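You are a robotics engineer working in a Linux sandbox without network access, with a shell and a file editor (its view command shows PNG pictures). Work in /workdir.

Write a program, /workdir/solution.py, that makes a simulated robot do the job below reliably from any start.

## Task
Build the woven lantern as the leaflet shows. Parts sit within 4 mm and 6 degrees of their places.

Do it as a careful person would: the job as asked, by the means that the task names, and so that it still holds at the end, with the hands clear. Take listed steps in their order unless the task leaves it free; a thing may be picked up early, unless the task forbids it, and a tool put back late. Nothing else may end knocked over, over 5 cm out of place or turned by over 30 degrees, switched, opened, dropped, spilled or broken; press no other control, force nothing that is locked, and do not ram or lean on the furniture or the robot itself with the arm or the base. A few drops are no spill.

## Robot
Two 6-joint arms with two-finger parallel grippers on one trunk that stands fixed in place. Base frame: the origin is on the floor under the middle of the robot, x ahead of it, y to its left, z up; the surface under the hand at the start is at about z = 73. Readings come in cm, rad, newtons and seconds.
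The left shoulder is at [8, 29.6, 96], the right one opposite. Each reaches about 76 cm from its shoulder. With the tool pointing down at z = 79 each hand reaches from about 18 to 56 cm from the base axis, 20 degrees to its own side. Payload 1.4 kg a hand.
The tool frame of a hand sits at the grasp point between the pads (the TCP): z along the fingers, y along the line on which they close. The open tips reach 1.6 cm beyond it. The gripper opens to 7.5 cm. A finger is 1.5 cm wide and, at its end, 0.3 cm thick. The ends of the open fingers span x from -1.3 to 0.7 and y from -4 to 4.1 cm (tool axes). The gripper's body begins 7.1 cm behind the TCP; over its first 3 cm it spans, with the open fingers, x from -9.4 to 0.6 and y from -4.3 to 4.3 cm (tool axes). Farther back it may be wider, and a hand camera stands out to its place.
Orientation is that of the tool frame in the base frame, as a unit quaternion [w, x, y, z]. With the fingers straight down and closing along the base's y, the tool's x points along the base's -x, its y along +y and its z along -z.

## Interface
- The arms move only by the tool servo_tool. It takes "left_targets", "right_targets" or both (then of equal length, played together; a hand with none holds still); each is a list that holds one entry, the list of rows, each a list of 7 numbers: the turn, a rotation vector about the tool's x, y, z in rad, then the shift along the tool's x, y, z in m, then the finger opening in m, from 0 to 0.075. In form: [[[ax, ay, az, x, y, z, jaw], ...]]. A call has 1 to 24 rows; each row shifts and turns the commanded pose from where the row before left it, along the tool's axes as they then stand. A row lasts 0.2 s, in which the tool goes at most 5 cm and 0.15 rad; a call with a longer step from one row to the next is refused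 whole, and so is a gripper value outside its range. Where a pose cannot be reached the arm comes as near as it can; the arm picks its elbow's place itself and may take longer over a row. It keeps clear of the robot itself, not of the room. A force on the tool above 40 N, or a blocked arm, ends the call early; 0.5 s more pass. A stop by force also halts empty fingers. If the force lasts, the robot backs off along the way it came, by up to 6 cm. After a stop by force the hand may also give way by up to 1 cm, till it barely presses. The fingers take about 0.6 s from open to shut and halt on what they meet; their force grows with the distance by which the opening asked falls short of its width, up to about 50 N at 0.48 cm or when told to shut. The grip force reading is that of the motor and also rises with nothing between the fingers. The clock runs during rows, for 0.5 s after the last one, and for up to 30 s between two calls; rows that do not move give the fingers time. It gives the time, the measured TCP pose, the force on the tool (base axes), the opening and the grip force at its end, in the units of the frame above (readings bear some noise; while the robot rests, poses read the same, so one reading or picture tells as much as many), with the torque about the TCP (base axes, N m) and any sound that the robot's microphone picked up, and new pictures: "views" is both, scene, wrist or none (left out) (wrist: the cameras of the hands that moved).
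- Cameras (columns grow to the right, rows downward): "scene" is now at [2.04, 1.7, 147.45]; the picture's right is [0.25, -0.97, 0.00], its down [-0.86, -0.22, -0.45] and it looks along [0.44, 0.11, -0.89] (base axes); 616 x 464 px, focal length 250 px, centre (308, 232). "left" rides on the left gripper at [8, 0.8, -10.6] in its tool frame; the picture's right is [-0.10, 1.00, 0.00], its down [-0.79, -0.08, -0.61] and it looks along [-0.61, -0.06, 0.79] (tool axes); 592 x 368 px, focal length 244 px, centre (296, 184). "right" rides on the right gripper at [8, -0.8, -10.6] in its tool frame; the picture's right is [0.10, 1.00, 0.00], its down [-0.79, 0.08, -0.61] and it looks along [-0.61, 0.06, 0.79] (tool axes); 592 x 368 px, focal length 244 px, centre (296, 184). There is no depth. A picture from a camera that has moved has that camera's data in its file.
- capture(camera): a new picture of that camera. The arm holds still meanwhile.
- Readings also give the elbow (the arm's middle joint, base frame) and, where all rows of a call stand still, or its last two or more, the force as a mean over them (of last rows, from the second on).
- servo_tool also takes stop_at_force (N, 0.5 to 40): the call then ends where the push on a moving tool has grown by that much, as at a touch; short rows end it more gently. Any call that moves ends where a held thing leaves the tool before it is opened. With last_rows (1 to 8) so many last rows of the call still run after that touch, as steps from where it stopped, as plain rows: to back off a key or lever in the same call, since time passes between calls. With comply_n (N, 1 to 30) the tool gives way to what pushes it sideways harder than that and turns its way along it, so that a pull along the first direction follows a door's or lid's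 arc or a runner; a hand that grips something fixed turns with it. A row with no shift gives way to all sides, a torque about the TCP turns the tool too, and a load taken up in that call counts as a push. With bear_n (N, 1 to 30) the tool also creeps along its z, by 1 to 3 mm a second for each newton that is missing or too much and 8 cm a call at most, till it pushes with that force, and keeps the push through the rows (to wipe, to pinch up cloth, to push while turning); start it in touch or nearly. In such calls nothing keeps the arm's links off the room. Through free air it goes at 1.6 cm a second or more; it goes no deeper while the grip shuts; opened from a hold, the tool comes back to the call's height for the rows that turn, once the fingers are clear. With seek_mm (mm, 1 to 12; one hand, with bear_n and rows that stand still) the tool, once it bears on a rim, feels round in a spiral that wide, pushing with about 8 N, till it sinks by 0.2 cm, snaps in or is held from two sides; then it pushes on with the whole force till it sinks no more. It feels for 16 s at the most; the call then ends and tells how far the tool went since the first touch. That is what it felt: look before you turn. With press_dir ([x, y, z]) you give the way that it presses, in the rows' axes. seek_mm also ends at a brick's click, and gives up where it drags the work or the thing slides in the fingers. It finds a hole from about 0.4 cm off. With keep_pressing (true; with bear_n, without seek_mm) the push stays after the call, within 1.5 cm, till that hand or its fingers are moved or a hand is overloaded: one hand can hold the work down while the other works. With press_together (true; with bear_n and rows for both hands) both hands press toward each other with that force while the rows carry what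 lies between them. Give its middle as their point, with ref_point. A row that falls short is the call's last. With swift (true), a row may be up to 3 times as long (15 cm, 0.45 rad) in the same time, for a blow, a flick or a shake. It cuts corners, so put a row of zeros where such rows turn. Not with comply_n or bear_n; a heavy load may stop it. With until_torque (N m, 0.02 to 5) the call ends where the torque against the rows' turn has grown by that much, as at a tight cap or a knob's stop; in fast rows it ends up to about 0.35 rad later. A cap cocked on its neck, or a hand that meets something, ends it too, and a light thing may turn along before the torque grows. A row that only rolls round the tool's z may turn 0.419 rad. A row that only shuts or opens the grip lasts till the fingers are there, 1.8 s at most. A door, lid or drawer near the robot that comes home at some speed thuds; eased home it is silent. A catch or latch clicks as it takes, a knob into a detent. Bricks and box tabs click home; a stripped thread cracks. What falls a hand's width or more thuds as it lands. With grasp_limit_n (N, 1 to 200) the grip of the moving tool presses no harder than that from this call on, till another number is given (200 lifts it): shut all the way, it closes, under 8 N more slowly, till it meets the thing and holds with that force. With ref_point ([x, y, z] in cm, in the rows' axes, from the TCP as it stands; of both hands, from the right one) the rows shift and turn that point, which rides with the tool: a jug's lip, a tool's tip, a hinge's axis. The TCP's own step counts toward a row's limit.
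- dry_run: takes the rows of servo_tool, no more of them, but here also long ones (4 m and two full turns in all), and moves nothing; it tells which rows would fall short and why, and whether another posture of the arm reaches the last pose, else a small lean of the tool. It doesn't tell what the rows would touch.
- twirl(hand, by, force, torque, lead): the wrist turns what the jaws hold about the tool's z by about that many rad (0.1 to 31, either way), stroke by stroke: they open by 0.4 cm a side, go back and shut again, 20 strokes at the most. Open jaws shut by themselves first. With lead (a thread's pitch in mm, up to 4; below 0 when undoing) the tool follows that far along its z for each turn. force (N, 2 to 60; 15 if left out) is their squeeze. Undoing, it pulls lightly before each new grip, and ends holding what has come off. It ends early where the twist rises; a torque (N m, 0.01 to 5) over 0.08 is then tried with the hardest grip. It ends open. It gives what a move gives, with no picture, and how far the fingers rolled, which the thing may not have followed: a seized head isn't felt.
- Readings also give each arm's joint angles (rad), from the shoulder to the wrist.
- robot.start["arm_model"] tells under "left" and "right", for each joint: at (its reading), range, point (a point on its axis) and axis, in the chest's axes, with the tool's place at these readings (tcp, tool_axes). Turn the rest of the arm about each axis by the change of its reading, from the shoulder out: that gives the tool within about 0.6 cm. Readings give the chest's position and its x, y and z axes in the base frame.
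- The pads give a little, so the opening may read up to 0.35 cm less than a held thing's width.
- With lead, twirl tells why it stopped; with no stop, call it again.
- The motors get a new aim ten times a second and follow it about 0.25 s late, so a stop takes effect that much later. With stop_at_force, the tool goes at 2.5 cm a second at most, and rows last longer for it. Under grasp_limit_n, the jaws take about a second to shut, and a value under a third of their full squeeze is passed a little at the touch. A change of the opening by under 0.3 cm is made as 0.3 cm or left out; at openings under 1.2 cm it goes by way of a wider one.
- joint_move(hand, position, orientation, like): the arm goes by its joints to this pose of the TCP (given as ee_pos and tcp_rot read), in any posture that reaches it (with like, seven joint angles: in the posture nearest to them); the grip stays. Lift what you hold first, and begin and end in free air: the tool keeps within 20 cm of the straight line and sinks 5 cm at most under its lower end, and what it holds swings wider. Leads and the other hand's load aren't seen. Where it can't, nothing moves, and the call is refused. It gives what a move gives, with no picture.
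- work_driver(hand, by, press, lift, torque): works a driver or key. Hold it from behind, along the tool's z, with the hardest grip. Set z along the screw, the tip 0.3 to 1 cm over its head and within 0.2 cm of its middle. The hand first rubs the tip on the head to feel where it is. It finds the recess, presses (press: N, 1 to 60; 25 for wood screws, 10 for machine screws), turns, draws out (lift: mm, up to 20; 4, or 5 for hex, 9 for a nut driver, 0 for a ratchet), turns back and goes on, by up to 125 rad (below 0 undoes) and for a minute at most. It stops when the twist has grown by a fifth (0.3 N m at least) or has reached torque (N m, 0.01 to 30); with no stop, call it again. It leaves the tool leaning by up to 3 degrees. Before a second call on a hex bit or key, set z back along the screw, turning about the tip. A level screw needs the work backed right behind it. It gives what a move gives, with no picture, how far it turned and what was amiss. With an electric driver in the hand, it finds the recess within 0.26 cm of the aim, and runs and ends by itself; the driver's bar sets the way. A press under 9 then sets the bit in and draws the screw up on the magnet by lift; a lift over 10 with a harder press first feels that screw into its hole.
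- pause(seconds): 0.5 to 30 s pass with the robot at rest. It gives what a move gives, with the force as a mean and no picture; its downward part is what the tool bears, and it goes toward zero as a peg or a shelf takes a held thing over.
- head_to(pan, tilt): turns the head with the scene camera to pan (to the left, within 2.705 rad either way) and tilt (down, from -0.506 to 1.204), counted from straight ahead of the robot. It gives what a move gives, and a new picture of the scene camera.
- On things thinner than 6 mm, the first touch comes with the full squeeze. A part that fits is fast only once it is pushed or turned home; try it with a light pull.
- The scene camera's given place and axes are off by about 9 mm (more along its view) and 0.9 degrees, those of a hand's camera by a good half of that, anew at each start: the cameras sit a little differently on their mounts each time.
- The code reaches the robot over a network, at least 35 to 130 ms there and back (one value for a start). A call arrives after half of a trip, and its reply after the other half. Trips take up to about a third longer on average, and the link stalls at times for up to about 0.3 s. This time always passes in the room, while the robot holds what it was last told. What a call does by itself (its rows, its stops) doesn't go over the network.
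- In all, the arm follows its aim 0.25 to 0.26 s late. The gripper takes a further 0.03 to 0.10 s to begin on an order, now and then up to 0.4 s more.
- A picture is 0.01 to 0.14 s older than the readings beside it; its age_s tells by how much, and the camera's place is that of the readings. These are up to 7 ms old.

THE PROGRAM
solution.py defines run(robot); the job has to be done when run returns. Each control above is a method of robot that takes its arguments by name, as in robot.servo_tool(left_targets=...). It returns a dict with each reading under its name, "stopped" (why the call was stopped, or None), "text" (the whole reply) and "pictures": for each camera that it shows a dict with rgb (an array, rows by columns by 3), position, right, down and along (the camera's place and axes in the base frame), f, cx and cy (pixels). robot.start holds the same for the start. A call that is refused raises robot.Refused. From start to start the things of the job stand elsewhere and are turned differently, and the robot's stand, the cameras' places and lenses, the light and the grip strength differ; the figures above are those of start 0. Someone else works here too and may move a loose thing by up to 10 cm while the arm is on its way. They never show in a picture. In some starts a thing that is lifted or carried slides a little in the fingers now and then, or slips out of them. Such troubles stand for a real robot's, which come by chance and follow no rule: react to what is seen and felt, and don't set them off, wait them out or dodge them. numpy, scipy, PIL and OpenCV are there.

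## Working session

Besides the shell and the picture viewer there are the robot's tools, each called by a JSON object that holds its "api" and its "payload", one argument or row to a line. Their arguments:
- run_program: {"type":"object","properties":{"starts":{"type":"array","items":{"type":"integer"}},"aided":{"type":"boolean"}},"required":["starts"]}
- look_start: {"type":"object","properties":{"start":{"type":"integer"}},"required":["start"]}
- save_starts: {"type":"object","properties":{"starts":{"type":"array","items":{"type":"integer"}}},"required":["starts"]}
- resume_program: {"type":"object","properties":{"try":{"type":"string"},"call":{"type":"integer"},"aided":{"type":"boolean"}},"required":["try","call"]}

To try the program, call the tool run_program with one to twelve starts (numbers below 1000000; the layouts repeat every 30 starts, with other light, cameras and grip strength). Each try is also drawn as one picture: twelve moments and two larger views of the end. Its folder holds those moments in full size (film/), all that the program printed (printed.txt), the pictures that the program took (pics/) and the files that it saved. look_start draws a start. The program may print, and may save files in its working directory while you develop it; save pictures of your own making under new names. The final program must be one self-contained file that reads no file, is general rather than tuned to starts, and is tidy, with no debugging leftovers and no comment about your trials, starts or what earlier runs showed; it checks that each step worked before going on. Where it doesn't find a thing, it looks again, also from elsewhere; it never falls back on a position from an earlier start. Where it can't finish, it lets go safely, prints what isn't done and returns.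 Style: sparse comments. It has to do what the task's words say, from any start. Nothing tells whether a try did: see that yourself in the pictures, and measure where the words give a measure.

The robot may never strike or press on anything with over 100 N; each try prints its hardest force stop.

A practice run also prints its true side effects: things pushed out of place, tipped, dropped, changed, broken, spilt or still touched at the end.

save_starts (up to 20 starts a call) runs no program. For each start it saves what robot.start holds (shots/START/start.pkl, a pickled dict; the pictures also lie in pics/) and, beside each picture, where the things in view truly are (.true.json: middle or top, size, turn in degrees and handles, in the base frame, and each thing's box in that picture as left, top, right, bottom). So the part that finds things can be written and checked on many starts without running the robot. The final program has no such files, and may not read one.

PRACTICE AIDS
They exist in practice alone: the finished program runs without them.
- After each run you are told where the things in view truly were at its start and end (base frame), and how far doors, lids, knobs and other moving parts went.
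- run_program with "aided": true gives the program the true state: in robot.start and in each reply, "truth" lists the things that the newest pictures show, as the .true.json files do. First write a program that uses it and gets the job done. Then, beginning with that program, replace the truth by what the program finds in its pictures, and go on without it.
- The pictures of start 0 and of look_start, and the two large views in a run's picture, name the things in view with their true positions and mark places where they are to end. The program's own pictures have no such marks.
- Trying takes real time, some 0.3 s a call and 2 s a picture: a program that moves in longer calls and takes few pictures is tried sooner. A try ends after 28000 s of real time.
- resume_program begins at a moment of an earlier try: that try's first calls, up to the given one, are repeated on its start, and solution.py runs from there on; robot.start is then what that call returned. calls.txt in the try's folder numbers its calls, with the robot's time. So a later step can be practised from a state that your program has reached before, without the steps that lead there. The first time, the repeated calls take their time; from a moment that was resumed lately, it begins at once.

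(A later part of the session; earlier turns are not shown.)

View /workdir/runs/045_start201/film.png

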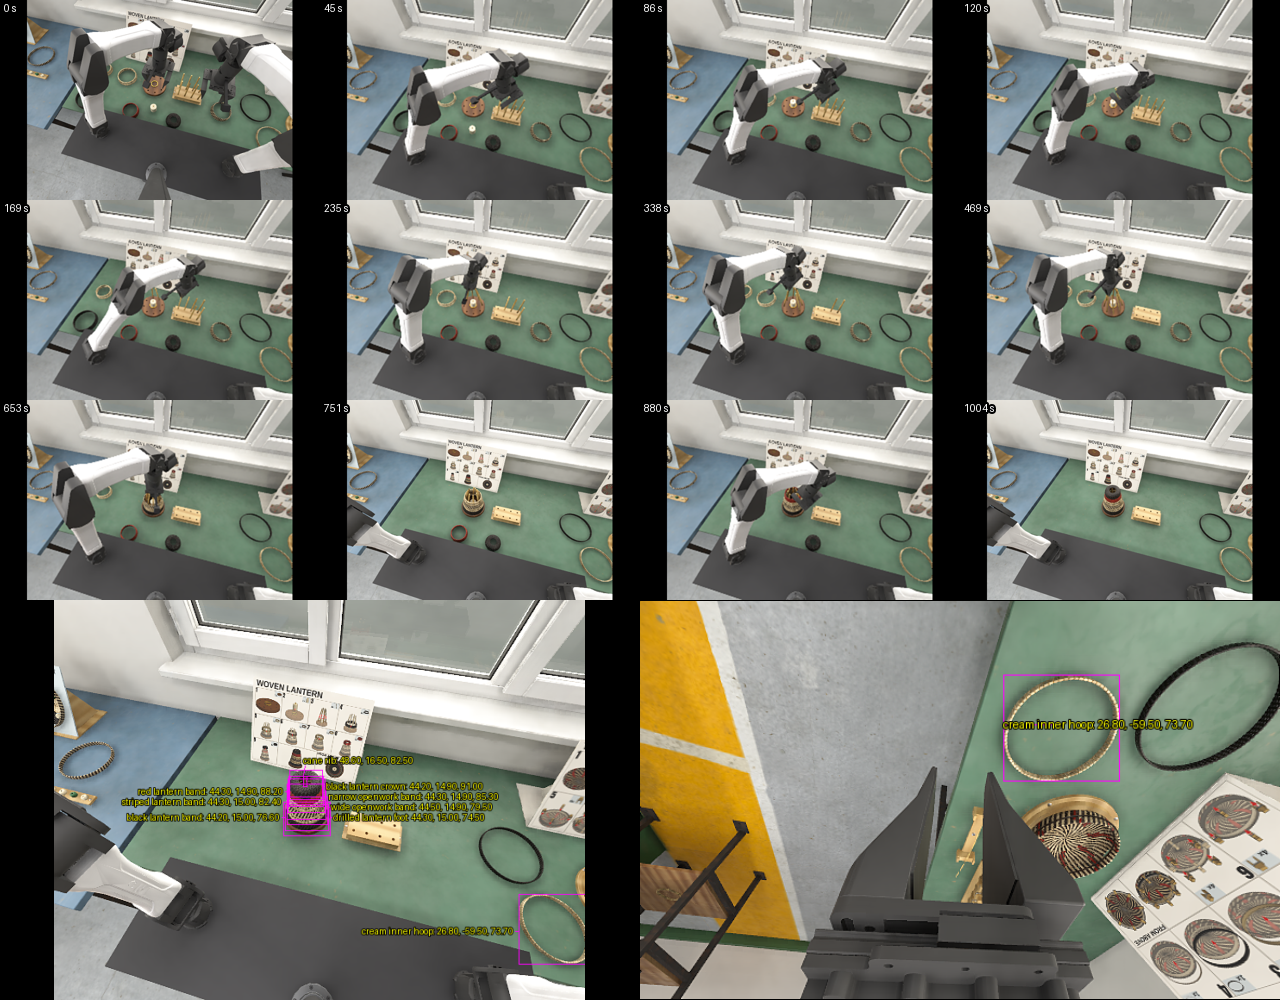

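{"api": "run_program", "payload": {
  "starts": [210,211,214,224,233,238],
  "aided": false
}}

```text
start 210: the program ran to its end; ended at 1045 s after 537 calls; force stops 0; side effects: none; picture: runs/046_start210/film.png
truly, at the start (base frame, cm): drilled lantern foot middle [28.8, 28.0, 74.5], turned 21.0 degrees; battery candle middle [59.8, -0.5, 76.3], turned -155.0 degrees; cane rib middle [40.5, 8.3, 82.5], turned 90.0 degrees; cane rib middle [40.5, 4.1, 82.5], turned 90.0 degrees; cane rib middle [40.5, -0.1, 82.5], turned 90.0 degrees; cane rib middle [40.5, -4.3, 82.5], turned 90.0 degrees; cane rib middle [45.5, 8.3, 82.5], turned 90.0 degrees; cane rib middle [45.5, 4.1, 82.5], turned 90.0 degrees; cane rib middle [45.5, -0.1, 82.5], turned 90.0 degrees; cane rib middle [45.5, -4.3, 82.5], turned 90.0 degrees; wide openwork band middle [41.4, 50.1, 74.5], turned -93.0 degrees; striped lantern band middle [29.6, -22.0, 74.5], turned -35.0 degrees; narrow openwork band middle [59.7, 63.4, 74.5], turned 109.0 degrees; red lantern band middle [26.9, 50.7, 74.5], turned 85.0 degrees; black lantern crown middle [30.4, 5.5, 74.3], turned 91.0 degrees; leaflet middle [67.7, 28.3, 86.3], turned -82.0 degrees
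truly, at the end (base frame, cm): drilled lantern foot middle [28.8, 28.0, 74.5], turned 21.0 degrees; battery candle middle [28.9, 28.0, 78.5], turned -166.0 degrees; cane rib middle [33.0, 26.1, 82.5], turned 145.0 degrees; cane rib middle [30.7, 32.1, 82.5], turned 145.0 degrees; cane rib middle [27.4, 32.3, 82.5], turned 169.0 degrees; cane rib middle [30.4, 23.7, 82.5], turned 100.0 degrees; cane rib middle [24.7, 29.9, 82.5], turned 146.0 degrees; black lantern band middle [28.8, 27.8, 76.6], turned 173.0 degrees; wide openwork band middle [29.0, 27.9, 79.5], turned -129.0 degrees; striped lantern band middle [29.0, 28.0, 82.4], turned 15.0 degrees; narrow openwork band middle [29.0, 28.0, 85.3], turned 55.0 degrees; red lantern band middle [29.1, 28.0, 88.2], turned 23.0 degrees; black lantern crown middle [28.9, 28.0, 91.0], turned 132.0 degrees; cream inner hoop middle [26.8, -49.5, 73.7], turned -90.0 degrees; red-rayed woven tray middle [39.0, -70.0, 76.1], turned -90.0 degrees; split rim peg middle [27.0, -84.6, 76.4], turned 0.0 degrees
The lantern is built.

start 211: the program ran to its end; ended at 1222 s after 547 calls; force stops 0; side effects: none; picture: runs/046_start211/film.png
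truly, at the start (base frame, cm): drilled lantern foot middle [32.6, 18.0, 74.5], turned 102.0 degrees; battery candle middle [60.2, -5.9, 76.3], turned -19.0 degrees; cane rib middle [45.5, -1.7, 82.5], turned 90.0 degrees; cane rib middle [45.5, -5.9, 82.5], turned 90.0 degrees; cane rib middle [45.5, -10.1, 82.5], turned 90.0 degrees; cane rib middle [45.5, -14.3, 82.5], turned 90.0 degrees; cane rib middle [50.5, -1.7, 82.5], turned 90.0 degrees; cane rib middle [50.5, -5.9, 82.5], turned 90.0 degrees; cane rib middle [50.5, -10.1, 82.5], turned 90.0 degrees; cane rib middle [50.5, -14.3, 82.5], turned 90.0 degrees; black lantern band middle [30.9, 56.0, 74.5], turned 62.0 degrees; wide openwork band middle [46.7, 36.7, 74.5], turned -89.0 degrees; striped lantern band middle [32.7, -8.8, 74.5], turned -103.0 degrees; narrow openwork band middle [49.7, 57.6, 74.5], turned -85.0 degrees; red lantern band middle [31.2, 36.7, 74.5], turned -165.0 degrees; black lantern crown middle [53.0, -25.8, 74.3], turned 101.0 degrees
truly, at the end (base frame, cm): drilled lantern foot middle [33.0, 17.8, 74.5], turned 102.0 degrees; battery candle middle [32.9, 17.8, 78.5], turned 12.0 degrees; cane rib middle [36.8, 15.4, 82.5], turned 136.0 degrees; cane rib middle [37.4, 18.7, 82.5], turned 110.0 degrees; cane rib middle [34.0, 13.4, 82.5], turned 91.0 degrees; cane rib middle [29.2, 20.4, 82.5], turned -67.0 degrees; cane rib middle [32.0, 22.3, 82.5], turned -113.0 degrees; black lantern band middle [32.8, 17.9, 76.6], turned 4.0 degrees; wide openwork band middle [33.1, 17.6, 79.5], turned -126.0 degrees; striped lantern band middle [33.1, 17.8, 82.4], turned -73.0 degrees; narrow openwork band middle [33.0, 17.7, 85.3], turned -143.0 degrees; red lantern band middle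 [33.0, 17.8, 88.2], turned 133.0 degrees; black lantern crown middle [32.9, 17.8, 91.0], turned 174.0 degrees; cream inner hoop middle [31.8, -59.5, 73.7], turned -90.0 degrees
The lantern is built.

start 214: the program ran to its end; ended at 1419 s after 635 calls; force stops 0; side effects: none; picture: runs/046_start214/film.png
truly, at the start (base frame, cm): drilled lantern foot middle [43.9, 13.6, 74.5], turned 177.0 degrees; battery candle middle [64.5, -13.1, 76.3], turned 53.0 degrees; cane rib middle [45.5, -6.7, 82.5], turned 90.0 degrees; cane rib middle [45.5, -10.9, 82.5], turned 90.0 degrees; cane rib middle [45.5, -15.1, 82.5], turned 90.0 degrees; cane rib middle [45.5, -19.3, 82.5], turned 90.0 degrees; cane rib middle [50.5, -6.7, 82.5], turned 90.0 degrees; cane rib middle [50.5, -10.9, 82.5], turned 90.0 degrees; cane rib middle [50.5, -15.1, 82.5], turned 90.0 degrees; cane rib middle [50.5, -19.3, 82.5], turned 90.0 degrees; black lantern band middle [37.0, 52.9, 74.5], turned 107.0 degrees; wide openwork band middle [49.0, 33.3, 74.5], turned -62.0 degrees; striped lantern band middle [34.9, -34.2, 74.5], turned 117.0 degrees; narrow openwork band middle [67.1, 49.8, 74.5], turned -167.0 degrees; red lantern band middle [27.5, 24.6, 74.5], turned -100.0 degrees; black lantern crown middle [27.8, 5.7, 74.3], turned -160.0 degrees
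truly, at the end (base frame, cm): drilled lantern foot middle [43.9, 13.5, 74.5], turned 177.0 degrees; battery candle middle [44.0, 13.6, 78.5], turned 126.0 degrees; cane rib middle [44.2, 18.1, 82.5], turned -105.0 degrees; cane rib middle [47.3, 16.5, 82.5], turned -81.0 degrees; cane rib middle [46.9, 10.1, 82.5], turned -82.0 degrees; cane rib middle [48.4, 13.3, 82.5], turned -104.0 degrees; cane rib middle [40.9, 16.9, 82.5], turned -59.0 degrees; cane rib middle [43.7, 9.0, 82.5], turned -104.0 degrees; black lantern band middle [43.8, 13.5, 76.6], turned 48.0 degrees; wide openwork band middle [44.0, 13.4, 79.5], turned -91.0 degrees; striped lantern band middle [43.9, 13.3, 82.4], turned -164.0 degrees; narrow openwork band middle [43.8, 13.5, 85.3], turned 147.0 degrees; red lantern band middle [43.8, 13.5, 88.2], turned -156.0 degrees; black lantern crown middle [44.0, 13.6, 91.0], turned -125.0 degrees; cream inner hoop middle [31.8, -64.5, 73.7], turned -90.0 degrees
The lantern is built.

start 224: the program ran to its end; ended at 1242 s after 585 calls; force stops 0; side effects: none; picture: runs/046_start224/film.png
truly, at the start (base frame, cm): drilled lantern foot middle [27.9, 11.6, 74.5], turned 95.0 degrees; battery candle middle [18.8, -21.3, 76.3], turned 17.0 degrees; cane rib middle [40.5, -6.7, 82.5], turned 90.0 degrees; cane rib middle [40.5, -10.9, 82.5], turned 90.0 degrees; cane rib middle [40.5, -15.1, 82.5], turned 90.0 degrees; cane rib middle [40.5, -19.3, 82.5], turned 90.0 degrees; cane rib middle [45.5, -6.7, 82.5], turned 90.0 degrees; cane rib middle [45.5, -10.9, 82.5], turned 90.0 degrees; cane rib middle [45.5, -15.1, 82.5], turned 90.0 degrees; cane rib middle [45.5, -19.3, 82.5], turned 90.0 degrees; black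 lantern band middle [23.4, 49.7, 74.5], turned -86.0 degrees; wide openwork band middle [41.8, 30.0, 74.5], turned -87.0 degrees; striped lantern band middle [34.7, -35.9, 74.5], turned 20.0 degrees; narrow openwork band middle [43.1, 49.0, 74.5], turned -167.0 degrees; red lantern band middle [24.7, 31.2, 74.5], turned -81.0 degrees; black lantern crown middle [24.2, -6.3, 74.3], turned 42.0 degrees
truly, at the end (base frame, cm): drilled lantern foot middle [27.9, 11.6, 74.5], turned 95.0 degrees; battery candle middle [28.0, 11.6, 78.5], turned 32.0 degrees; cane rib middle [28.2, 7.0, 82.5], turned 106.0 degrees; cane rib middle [24.9, 8.1, 82.5], turned -142.0 degrees; cane rib middle [32.4, 12.0, 82.5], turned 106.0 degrees; black lantern band middle [28.0, 11.4, 76.6], turned -167.0 degrees; wide openwork band middle [27.9, 11.5, 79.5], turned -128.0 degrees; striped lantern band middle [28.0, 11.5, 82.4], turned 138.0 degrees; narrow openwork band middle [28.0, 11.5, 85.3], turned 128.0 degrees; red lantern band middle [27.9, 11.6, 88.2], turned -66.0 degrees; black lantern crown middle [27.8, 11.5, 91.0], turned 74.0 degrees; cream inner hoop middle [26.8, -64.5, 73.7], turned -90.0 degrees
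The lantern is built.

start 233: the program ran to its end; ended at 1379 s after 656 calls; force stops 0; side effects: none; picture: runs/046_start233/film.png
truly, at the start (base frame, cm): drilled lantern foot middle [51.6, 8.3, 74.5], turned 4.0 degrees; battery candle middle [38.4, 2.6, 76.3], turned -150.0 degrees; cane rib middle [45.5, -11.7, 82.5], turned 90.0 degrees; cane rib middle [45.5, -15.9, 82.5], turned 90.0 degrees; cane rib middle [45.5, -20.1, 82.5], turned 90.0 degrees; cane rib middle [45.5, -24.3, 82.5], turned 90.0 degrees; cane rib middle [50.5, -11.7, 82.5], turned 90.0 degrees; cane rib middle [50.5, -15.9, 82.5], turned 90.0 degrees; cane rib middle [50.5, -20.1, 82.5], turned 90.0 degrees; cane rib middle [50.5, -24.3, 82.5], turned 90.0 degrees; black lantern band middle [32.2, 44.6, 74.5], turned 178.0 degrees; wide openwork band middle [55.3, 26.9, 74.5], turned -86.0 degrees; striped lantern band middle [40.5, -39.8, 74.5], turned -70.0 degrees; narrow openwork band middle [55.6, 44.4, 74.5], turned 178.0 degrees; red lantern band middle [31.2, 14.3, 74.5], turned -60.0 degrees; black lantern crown middle [32.7, -8.2, 74.3], turned -58.0 degrees
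truly, at the end (base frame, cm): drilled lantern foot middle [51.6, 8.2, 74.5], turned 4.0 degrees; battery candle middle [51.7, 8.3, 78.5], turned -135.0 degrees; cane rib middle [52.1, 3.7, 82.5], turned -100.0 degrees; cane rib middle [55.1, 5.4, 82.5], turned -75.0 degrees; cane rib middle [48.2, 11.3, 82.5], turned -59.0 degrees; cane rib middle [51.3, 12.8, 82.5], turned -120.0 degrees; black lantern band middle [51.6, 8.2, 76.6], turned 124.0 degrees; wide openwork band middle [51.6, 8.3, 79.5], turned -109.0 degrees; striped lantern band middle [51.8, 8.1, 82.4], turned 45.0 degrees; narrow openwork band middle [51.7, 8.0, 85.3], turned 135.0 degrees; red lantern band middle [51.8, 8.2, 88.2], turned -56.0 degrees; black lantern crown middle [51.5, 8.1, 91.0], turned -29.0 degrees; cream inner hoop middle [31.8, -69.5, 73.7], turned -90.0 degrees
The lantern is built.

start 238: the program ran to its end; ended at 1040 s after 540 calls; force stops 0; side effects: none; picture: runs/046_start238/film.png
truly, at the start (base frame, cm): drilled lantern foot middle [31.9, 21.2, 74.5], turned -6.0 degrees; battery candle middle [55.6, 23.5, 76.3], turned 125.0 degrees; cane rib middle [45.5, 3.3, 82.5], turned 90.0 degrees; cane rib middle [45.5, -0.9, 82.5], turned 90.0 degrees; cane rib middle [45.5, -5.1, 82.5], turned 90.0 degrees; cane rib middle [45.5, -9.3, 82.5], turned 90.0 degrees; cane rib middle [50.5, 3.3, 82.5], turned 90.0 degrees; cane rib middle [50.5, -0.9, 82.5], turned 90.0 degrees; cane rib middle [50.5, -5.1, 82.5], turned 90.0 degrees; cane rib middle [50.5, -9.3, 82.5], turned 90.0 degrees; black lantern band middle [30.5, 56.8, 74.5], turned -91.0 degrees; wide openwork band middle [46.7, 38.8, 74.5], turned -95.0 degrees; striped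 lantern band middle [29.2, -13.3, 74.5], turned -69.0 degrees; narrow openwork band middle [60.6, 57.9, 74.5], turned -105.0 degrees; red lantern band middle [31.2, 38.8, 74.5], turned -72.0 degrees; black lantern crown middle [30.3, 3.3, 74.3], turned -27.0 degrees
truly, at the end (base frame, cm): drilled lantern foot middle [31.9, 21.2, 74.5], turned -6.0 degrees; battery candle middle [31.9, 21.1, 78.5], turned 114.0 degrees; cane rib middle [34.7, 17.7, 82.5], turned 118.0 degrees; cane rib middle [31.4, 16.7, 82.5], turned 95.0 degrees; cane rib middle [32.4, 25.7, 82.5], turned 118.0 degrees; cane rib middle [28.9, 24.8, 82.5], turned -96.0 degrees; black lantern band middle [31.9, 21.2, 76.6], turned -143.0 degrees; wide openwork band middle [32.0, 21.1, 79.5], turned -127.0 degrees; striped lantern band middle [32.0, 21.1, 82.4], turned -27.0 degrees; narrow openwork band middle [31.9, 21.2, 85.3], turned -138.0 degrees; red lantern band middle [32.0, 21.1, 88.2], turned -123.0 degrees; black lantern crown middle [32.0, 21.2, 91.0], turned 2.0 degrees; cream inner hoop middle [31.8, -54.5, 73.7], turned -90.0 degrees
The lantern is built.
```

```bash
cd /workdir; wc -l src/*.py; cat src/i_job.py
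```

```text
    86 src/a_geom.py
   107 src/b_arm.py
   221 src/c_view.py
   153 src/c_view2.py
   173 src/c_view3.py
    72 src/c_view4.py
    86 src/d_room.py
   228 src/e_hand.py
   179 src/f_calib.py
   332 src/g_ribs.py
   324 src/h_parts.py
    66 src/i_job.py
    21 src/x_log.py
    29 src/y_base.py
    22 src/z_apex.py
    24 src/z_drop.py
    17 src/z_probe.py
    21 src/z_slip.py
  2161 total
class Job(Sighting, Ribs, Parts):
    def __init__(self, robot):
        self.robot = robot
        self.solids = {"things": box(pose([60, 0, 80]), [45, 70, 12]), "leaflet": box(pose([70, 20, 85]), [15, 40, 15])}
        self.hands = self.left, self.right = Hand(robot, "left", self.solids), Hand(robot, "right", self.solids)
        self.left.other, self.right.other = self.right, self.left
        self.at, self.slots, self.holes, self.placed = {}, set(range(8)), {}, []
        self.good_grip, self.troubles = True, 0

    def build(self):
        self.attempt(self.get_bearings)
        self.attempt(self.add_candle)
        while len(self.holes) < 8:
            self.attempt(self.add_rib)
        for name in STACK[:-1]:
            self.attempt(self.add_ring, name)
        self.attempt(self.true_ribs)
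        self.attempt(self.add_ring, "crown")

    def attempt(self, step, *args):
        for retries in itertools.count():
            self.left.retries = self.right.retries = retries
            try:
                if retries:
                    self.recover()
                return step(*args)
            except Exception as trouble:
                self.note("TROUBLE", step.__name__, repr(trouble), '' if isinstance(trouble, Trouble) else __import__('traceback').format_exc())
                self.troubles += 1
                if retries == 5 or self.troubles > 30:
                    raise Trouble(str(trouble)) from None

    def recover(self):
        """Backs off, and finds out anew where everything is."""
        for hand in self.hands:
            hand.rise(4 * Z)
        if self.left.calibrated:
            for hand in self.hands:
                if hand.holds in SHAPES:
                    self.set_down(hand)
            if self.left.holds:
                self.hand_over(self.left)
            self.survey()
            self.refind_foot()

    def withdraw(self):
        for hand in self.hands:
            try:
                hand.rise(4 * Z)
                if hand.holds:
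                    (self.lay_down_rib if hand.holds == "rib" else self.set_down)(hand)
                hand.park()
            except Exception as trouble:
                print(f"The {hand.side} hand could not be drawn back: {trouble}.")


def run(robot):
    job = Job(robot)
    try:
        job.build()
        askew = sum(abs(slid) > 0.55 for slid in job.holes.values())
        print(f"Not finished: all parts are on, but {askew} ribs stand askew." if askew else "The lantern is built.")
    except Trouble as trouble:
        missing = ", ".join(name for name in ["candle"] + STACK if name not in job.placed) or "none"
        print(f"Not finished: {trouble}. Ribs missing: {8 - len(job.holes)}; parts missing: {missing}.")
    job.withdraw()
```

```bash
cd /workdir; cat > ends.py <<'EOF'
import sys,cv2,numpy as np
ims=[]
for r in sys.argv[2:]:
    f=cv2.imread(f'runs/{r}/film.png')
    a=f[600:1000,54:586].copy()
    cv2.putText(a,r,(5,395),0,0.7,(255,255,255),2)
    ims.append(a)
while len(ims)%3: ims.append(np.zeros_like(ims[0]))
cv2.imwrite(sys.argv[1],np.vstack([np.hstack(ims[i:i+3]) for i in range(0,len(ims),3)]))
EOF
cat > ends2.py <<'EOF'
import sys,cv2,glob,numpy as np
ims=[]
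for r in sys.argv[2:]:
    f=cv2.imread(sorted(glob.glob(f'runs/{r}/film/11_*'))[0])
    h,w=f.shape[:2]
    a=cv2.resize(f[int(h*.2):int(h*.8),int(w*.25):int(w*.75)],None,fx=400/(w*.5),fy=400/(w*.5),interpolation=cv2.INTER_CUBIC)
    cv2.putText(a,r,(5,20),0,0.6,(0,0,255),2)
    ims.append(a)
while len(ims)%4: ims.append(np.zeros_like(ims[0]))
cv2.imwrite(sys.argv[1],np.vstack([np.hstack(ims[i:i+4]) for i in range(0,len(ims),4)]))
EOF
python3 ends2.py /workdir/ends_a.png $(cd runs; ls -d 045_* 046_*)
```

```text
(no output)
```

View /workdir/ends_a.png

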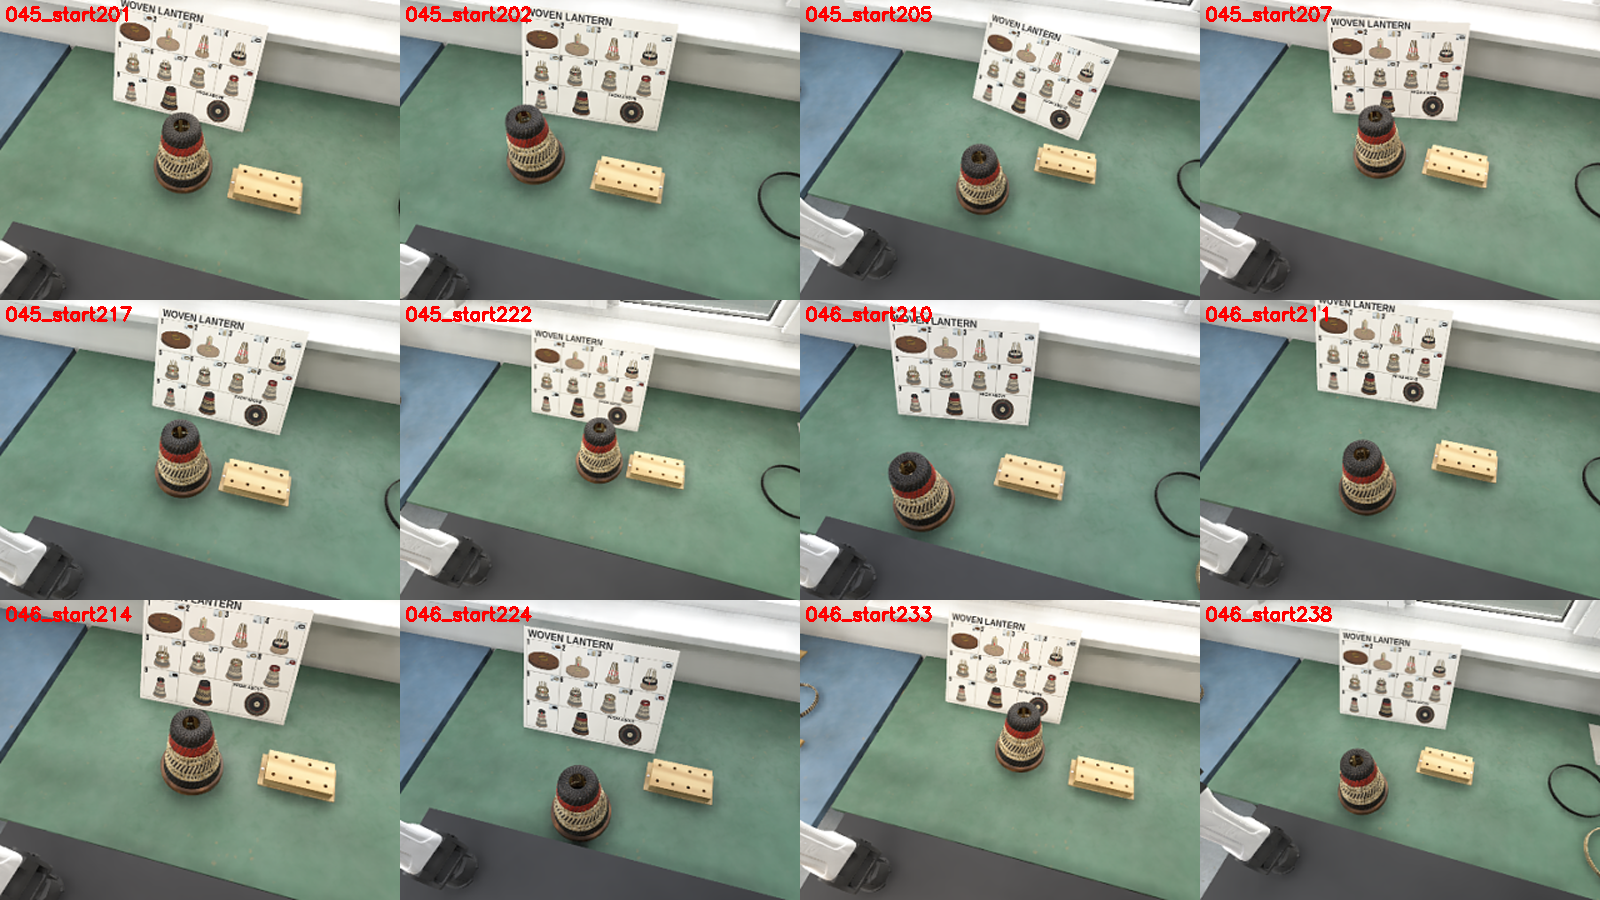

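```bash
cd /workdir; cat src/d_room.py; head -30 runs/046_start211/calls.txt; ls runs/046_start211/pics | head -20; ls runs/046_start211/pics | wc -l; for r in runs/045_* runs/046_*; do echo $r $(awk '{print $4}' $r/calls.txt | sort | uniq -c | tr '\n' ' '); done; cut -d' ' -f4- runs/046_*/calls.txt | sort | uniq -c | sort -rn | head
```

```text
def rod(a, b, radius):
    def distance(P):
        u = np.clip(np.sum((P - a) * (b - a), -1) / np.sum((b - a) ** 2, -1), 0, 1)
        return np.linalg.norm(P - a - u[..., None] * (b - a), axis=-1) - radius
    return distance


def beyond(d):
    return np.linalg.norm(np.maximum(d, 0), axis=-1) + np.minimum(d.max(-1), 0)


def box(T, half):
    return lambda P: beyond(np.abs(apply(inv(T), P)) - half)


def drum(centre, radius, top):
    return lambda P: beyond(np.stack([np.linalg.norm(P[..., :2] - centre[:2], axis=-1) - radius, P[..., 2] - top], -1))


def leaflet_solid(T):
    board, stand = box(T @ pose([10, 0, 13]), [10.5, 21.5, 14]), T[:3, :3] @ np.cross(LEAFLET_UP, Y)
    return lambda P: np.maximum(board(P), (P - T[:3, 3]) @ stand - 0.5)


def cloud(centres, radii):
    def distance(P):
        squares = np.sum(P ** 2, -1)[..., None] - 2 * P @ centres.T + np.sum(centres ** 2, 1)
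        return np.min(np.sqrt(np.maximum(squares, 0)) - radii, -1)
    return distance


def moved(balls, T):
    balls = np.asarray(balls)
    return np.c_[apply(T, balls[:, :3]), balls[:, 3]]


def rib_balls(rib):
    return moved([(0, 0, z, RIB_R) for z in line(0, RIB_LEN, 0.75)], rib)


def rib_solid(rib):
    return rod(rib[:3, 3], apply(rib, (RIB_LEN - RIB_R) * Z), RIB_R + 0.05)


def shortest_way(start, goal, clearance, margin, low, high):
    """Corners of a path in joint space that keeps the margin, but for its ends, where there may be less."""
    ends = np.array([start, goal])
    at_ends = clearance(ends)

    def free(q):
        from_ends = np.linalg.norm((q[:, None] - ends) * LEVER, axis=-1)
        return clearance(q) >= np.minimum(margin, np.min(at_ends - 0.15 + 0.12 * from_ends, 1))

    def passable(a, b):
        steps = line(a * LEVER, b * LEVER, 1.0) / LEVER
        return free(steps[::5]).all() and free(steps).all()

    if passable(start, goal):
        return [start, goal]
    random, nodes, known = np.random.default_rng(0), ends, {(0, 1): False}
    for width in (6, 10, 14, 20, 26):
        along = np.clip(random.uniform(-0.25, 1.25, (90, 1)), 0, 1)
        scatter = random.normal(size=(90, 6)) * width / np.maximum(LEVER, 30)
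        new = np.clip(start + along * (goal - start) + scatter, low, high)
        nodes = np.vstack([nodes, new[clearance(new) > margin]])
        cost = np.linalg.norm((nodes[:, None] - nodes) * LEVER, axis=-1) + 4
        for (i, j), good in known.items():
            cost[i, j] = cost[j, i] = cost[i, j] * good
        for _ in range(250):
            before = dijkstra(cost, indices=1, return_predecessors=True)[1]
            if before[0] < 0:
                break
            way = [0]
            while way[-1] != 1:
                way.append(before[way[-1]])
            for i, j in map(sorted, zip(way, way[1:])):
                if (i, j) not in known:
                    known[i, j] = passable(nodes[i], nodes[j])
                if not known[i, j]:
                    cost[i, j] = cost[j, i] = 0
                    break
            else:
                return list(nodes[way])
    raise Trouble("there is no free way for the arm")


1 5.6 s servo_tool
2 7.1 s servo_tool
3 12.0 s servo_tool
4 13.2 s head_to
5 29.1 s servo_tool
6 32.3 s servo_tool
7 35.8 s servo_tool
8 39.4 s servo_tool
9 42.9 s servo_tool
10 46.7 s servo_tool
11 54.9 s servo_tool
12 61.2 s servo_tool
13 63.1 s servo_tool
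14 64.8 s servo_tool
15 65.7 s servo_tool
16 67.3 s servo_tool
17 69.0 s servo_tool
18 75.4 s servo_tool
19 80.9 s servo_tool
20 82.0 s servo_tool
21 83.1 s servo_tool
22 84.0 s servo_tool
23 84.9 s servo_tool
24 85.8 s servo_tool
25 86.6 s servo_tool
26 87.5 s servo_tool
27 88.3 s servo_tool
28 90.0 s servo_tool
29 91.3 s servo_tool
30 92.2 s servo_tool
000_left.json
000_left.png
000_right.json
000_right.png
000_scene.json
000_scene.png
006_scene.json
006_scene.png
007_left.json
007_left.png
009_left.json
009_left.png
010_left.json
010_left.png
012_left.json
012_left.png
013_left.json
013_left.png
015_left.json
015_left.png
214
runs/045_start201 2 head_to 488 servo_tool
runs/045_start202 1 head_to 440 servo_tool
runs/045_start205 1 head_to 481 servo_tool
runs/045_start207 2 head_to 492 servo_tool
runs/045_start217 1 head_to 565 servo_tool
runs/045_start222 1 head_to 546 servo_tool
runs/046_start210 1 head_to 536 servo_tool
runs/046_start211 1 head_to 546 servo_tool
runs/046_start214 2 head_to 633 servo_tool
runs/046_start224 2 head_to 583 servo_tool
runs/046_start233 1 head_to 655 servo_tool
runs/046_start238 1 head_to 539 servo_tool
   3492 servo_tool
      8 head_to
```

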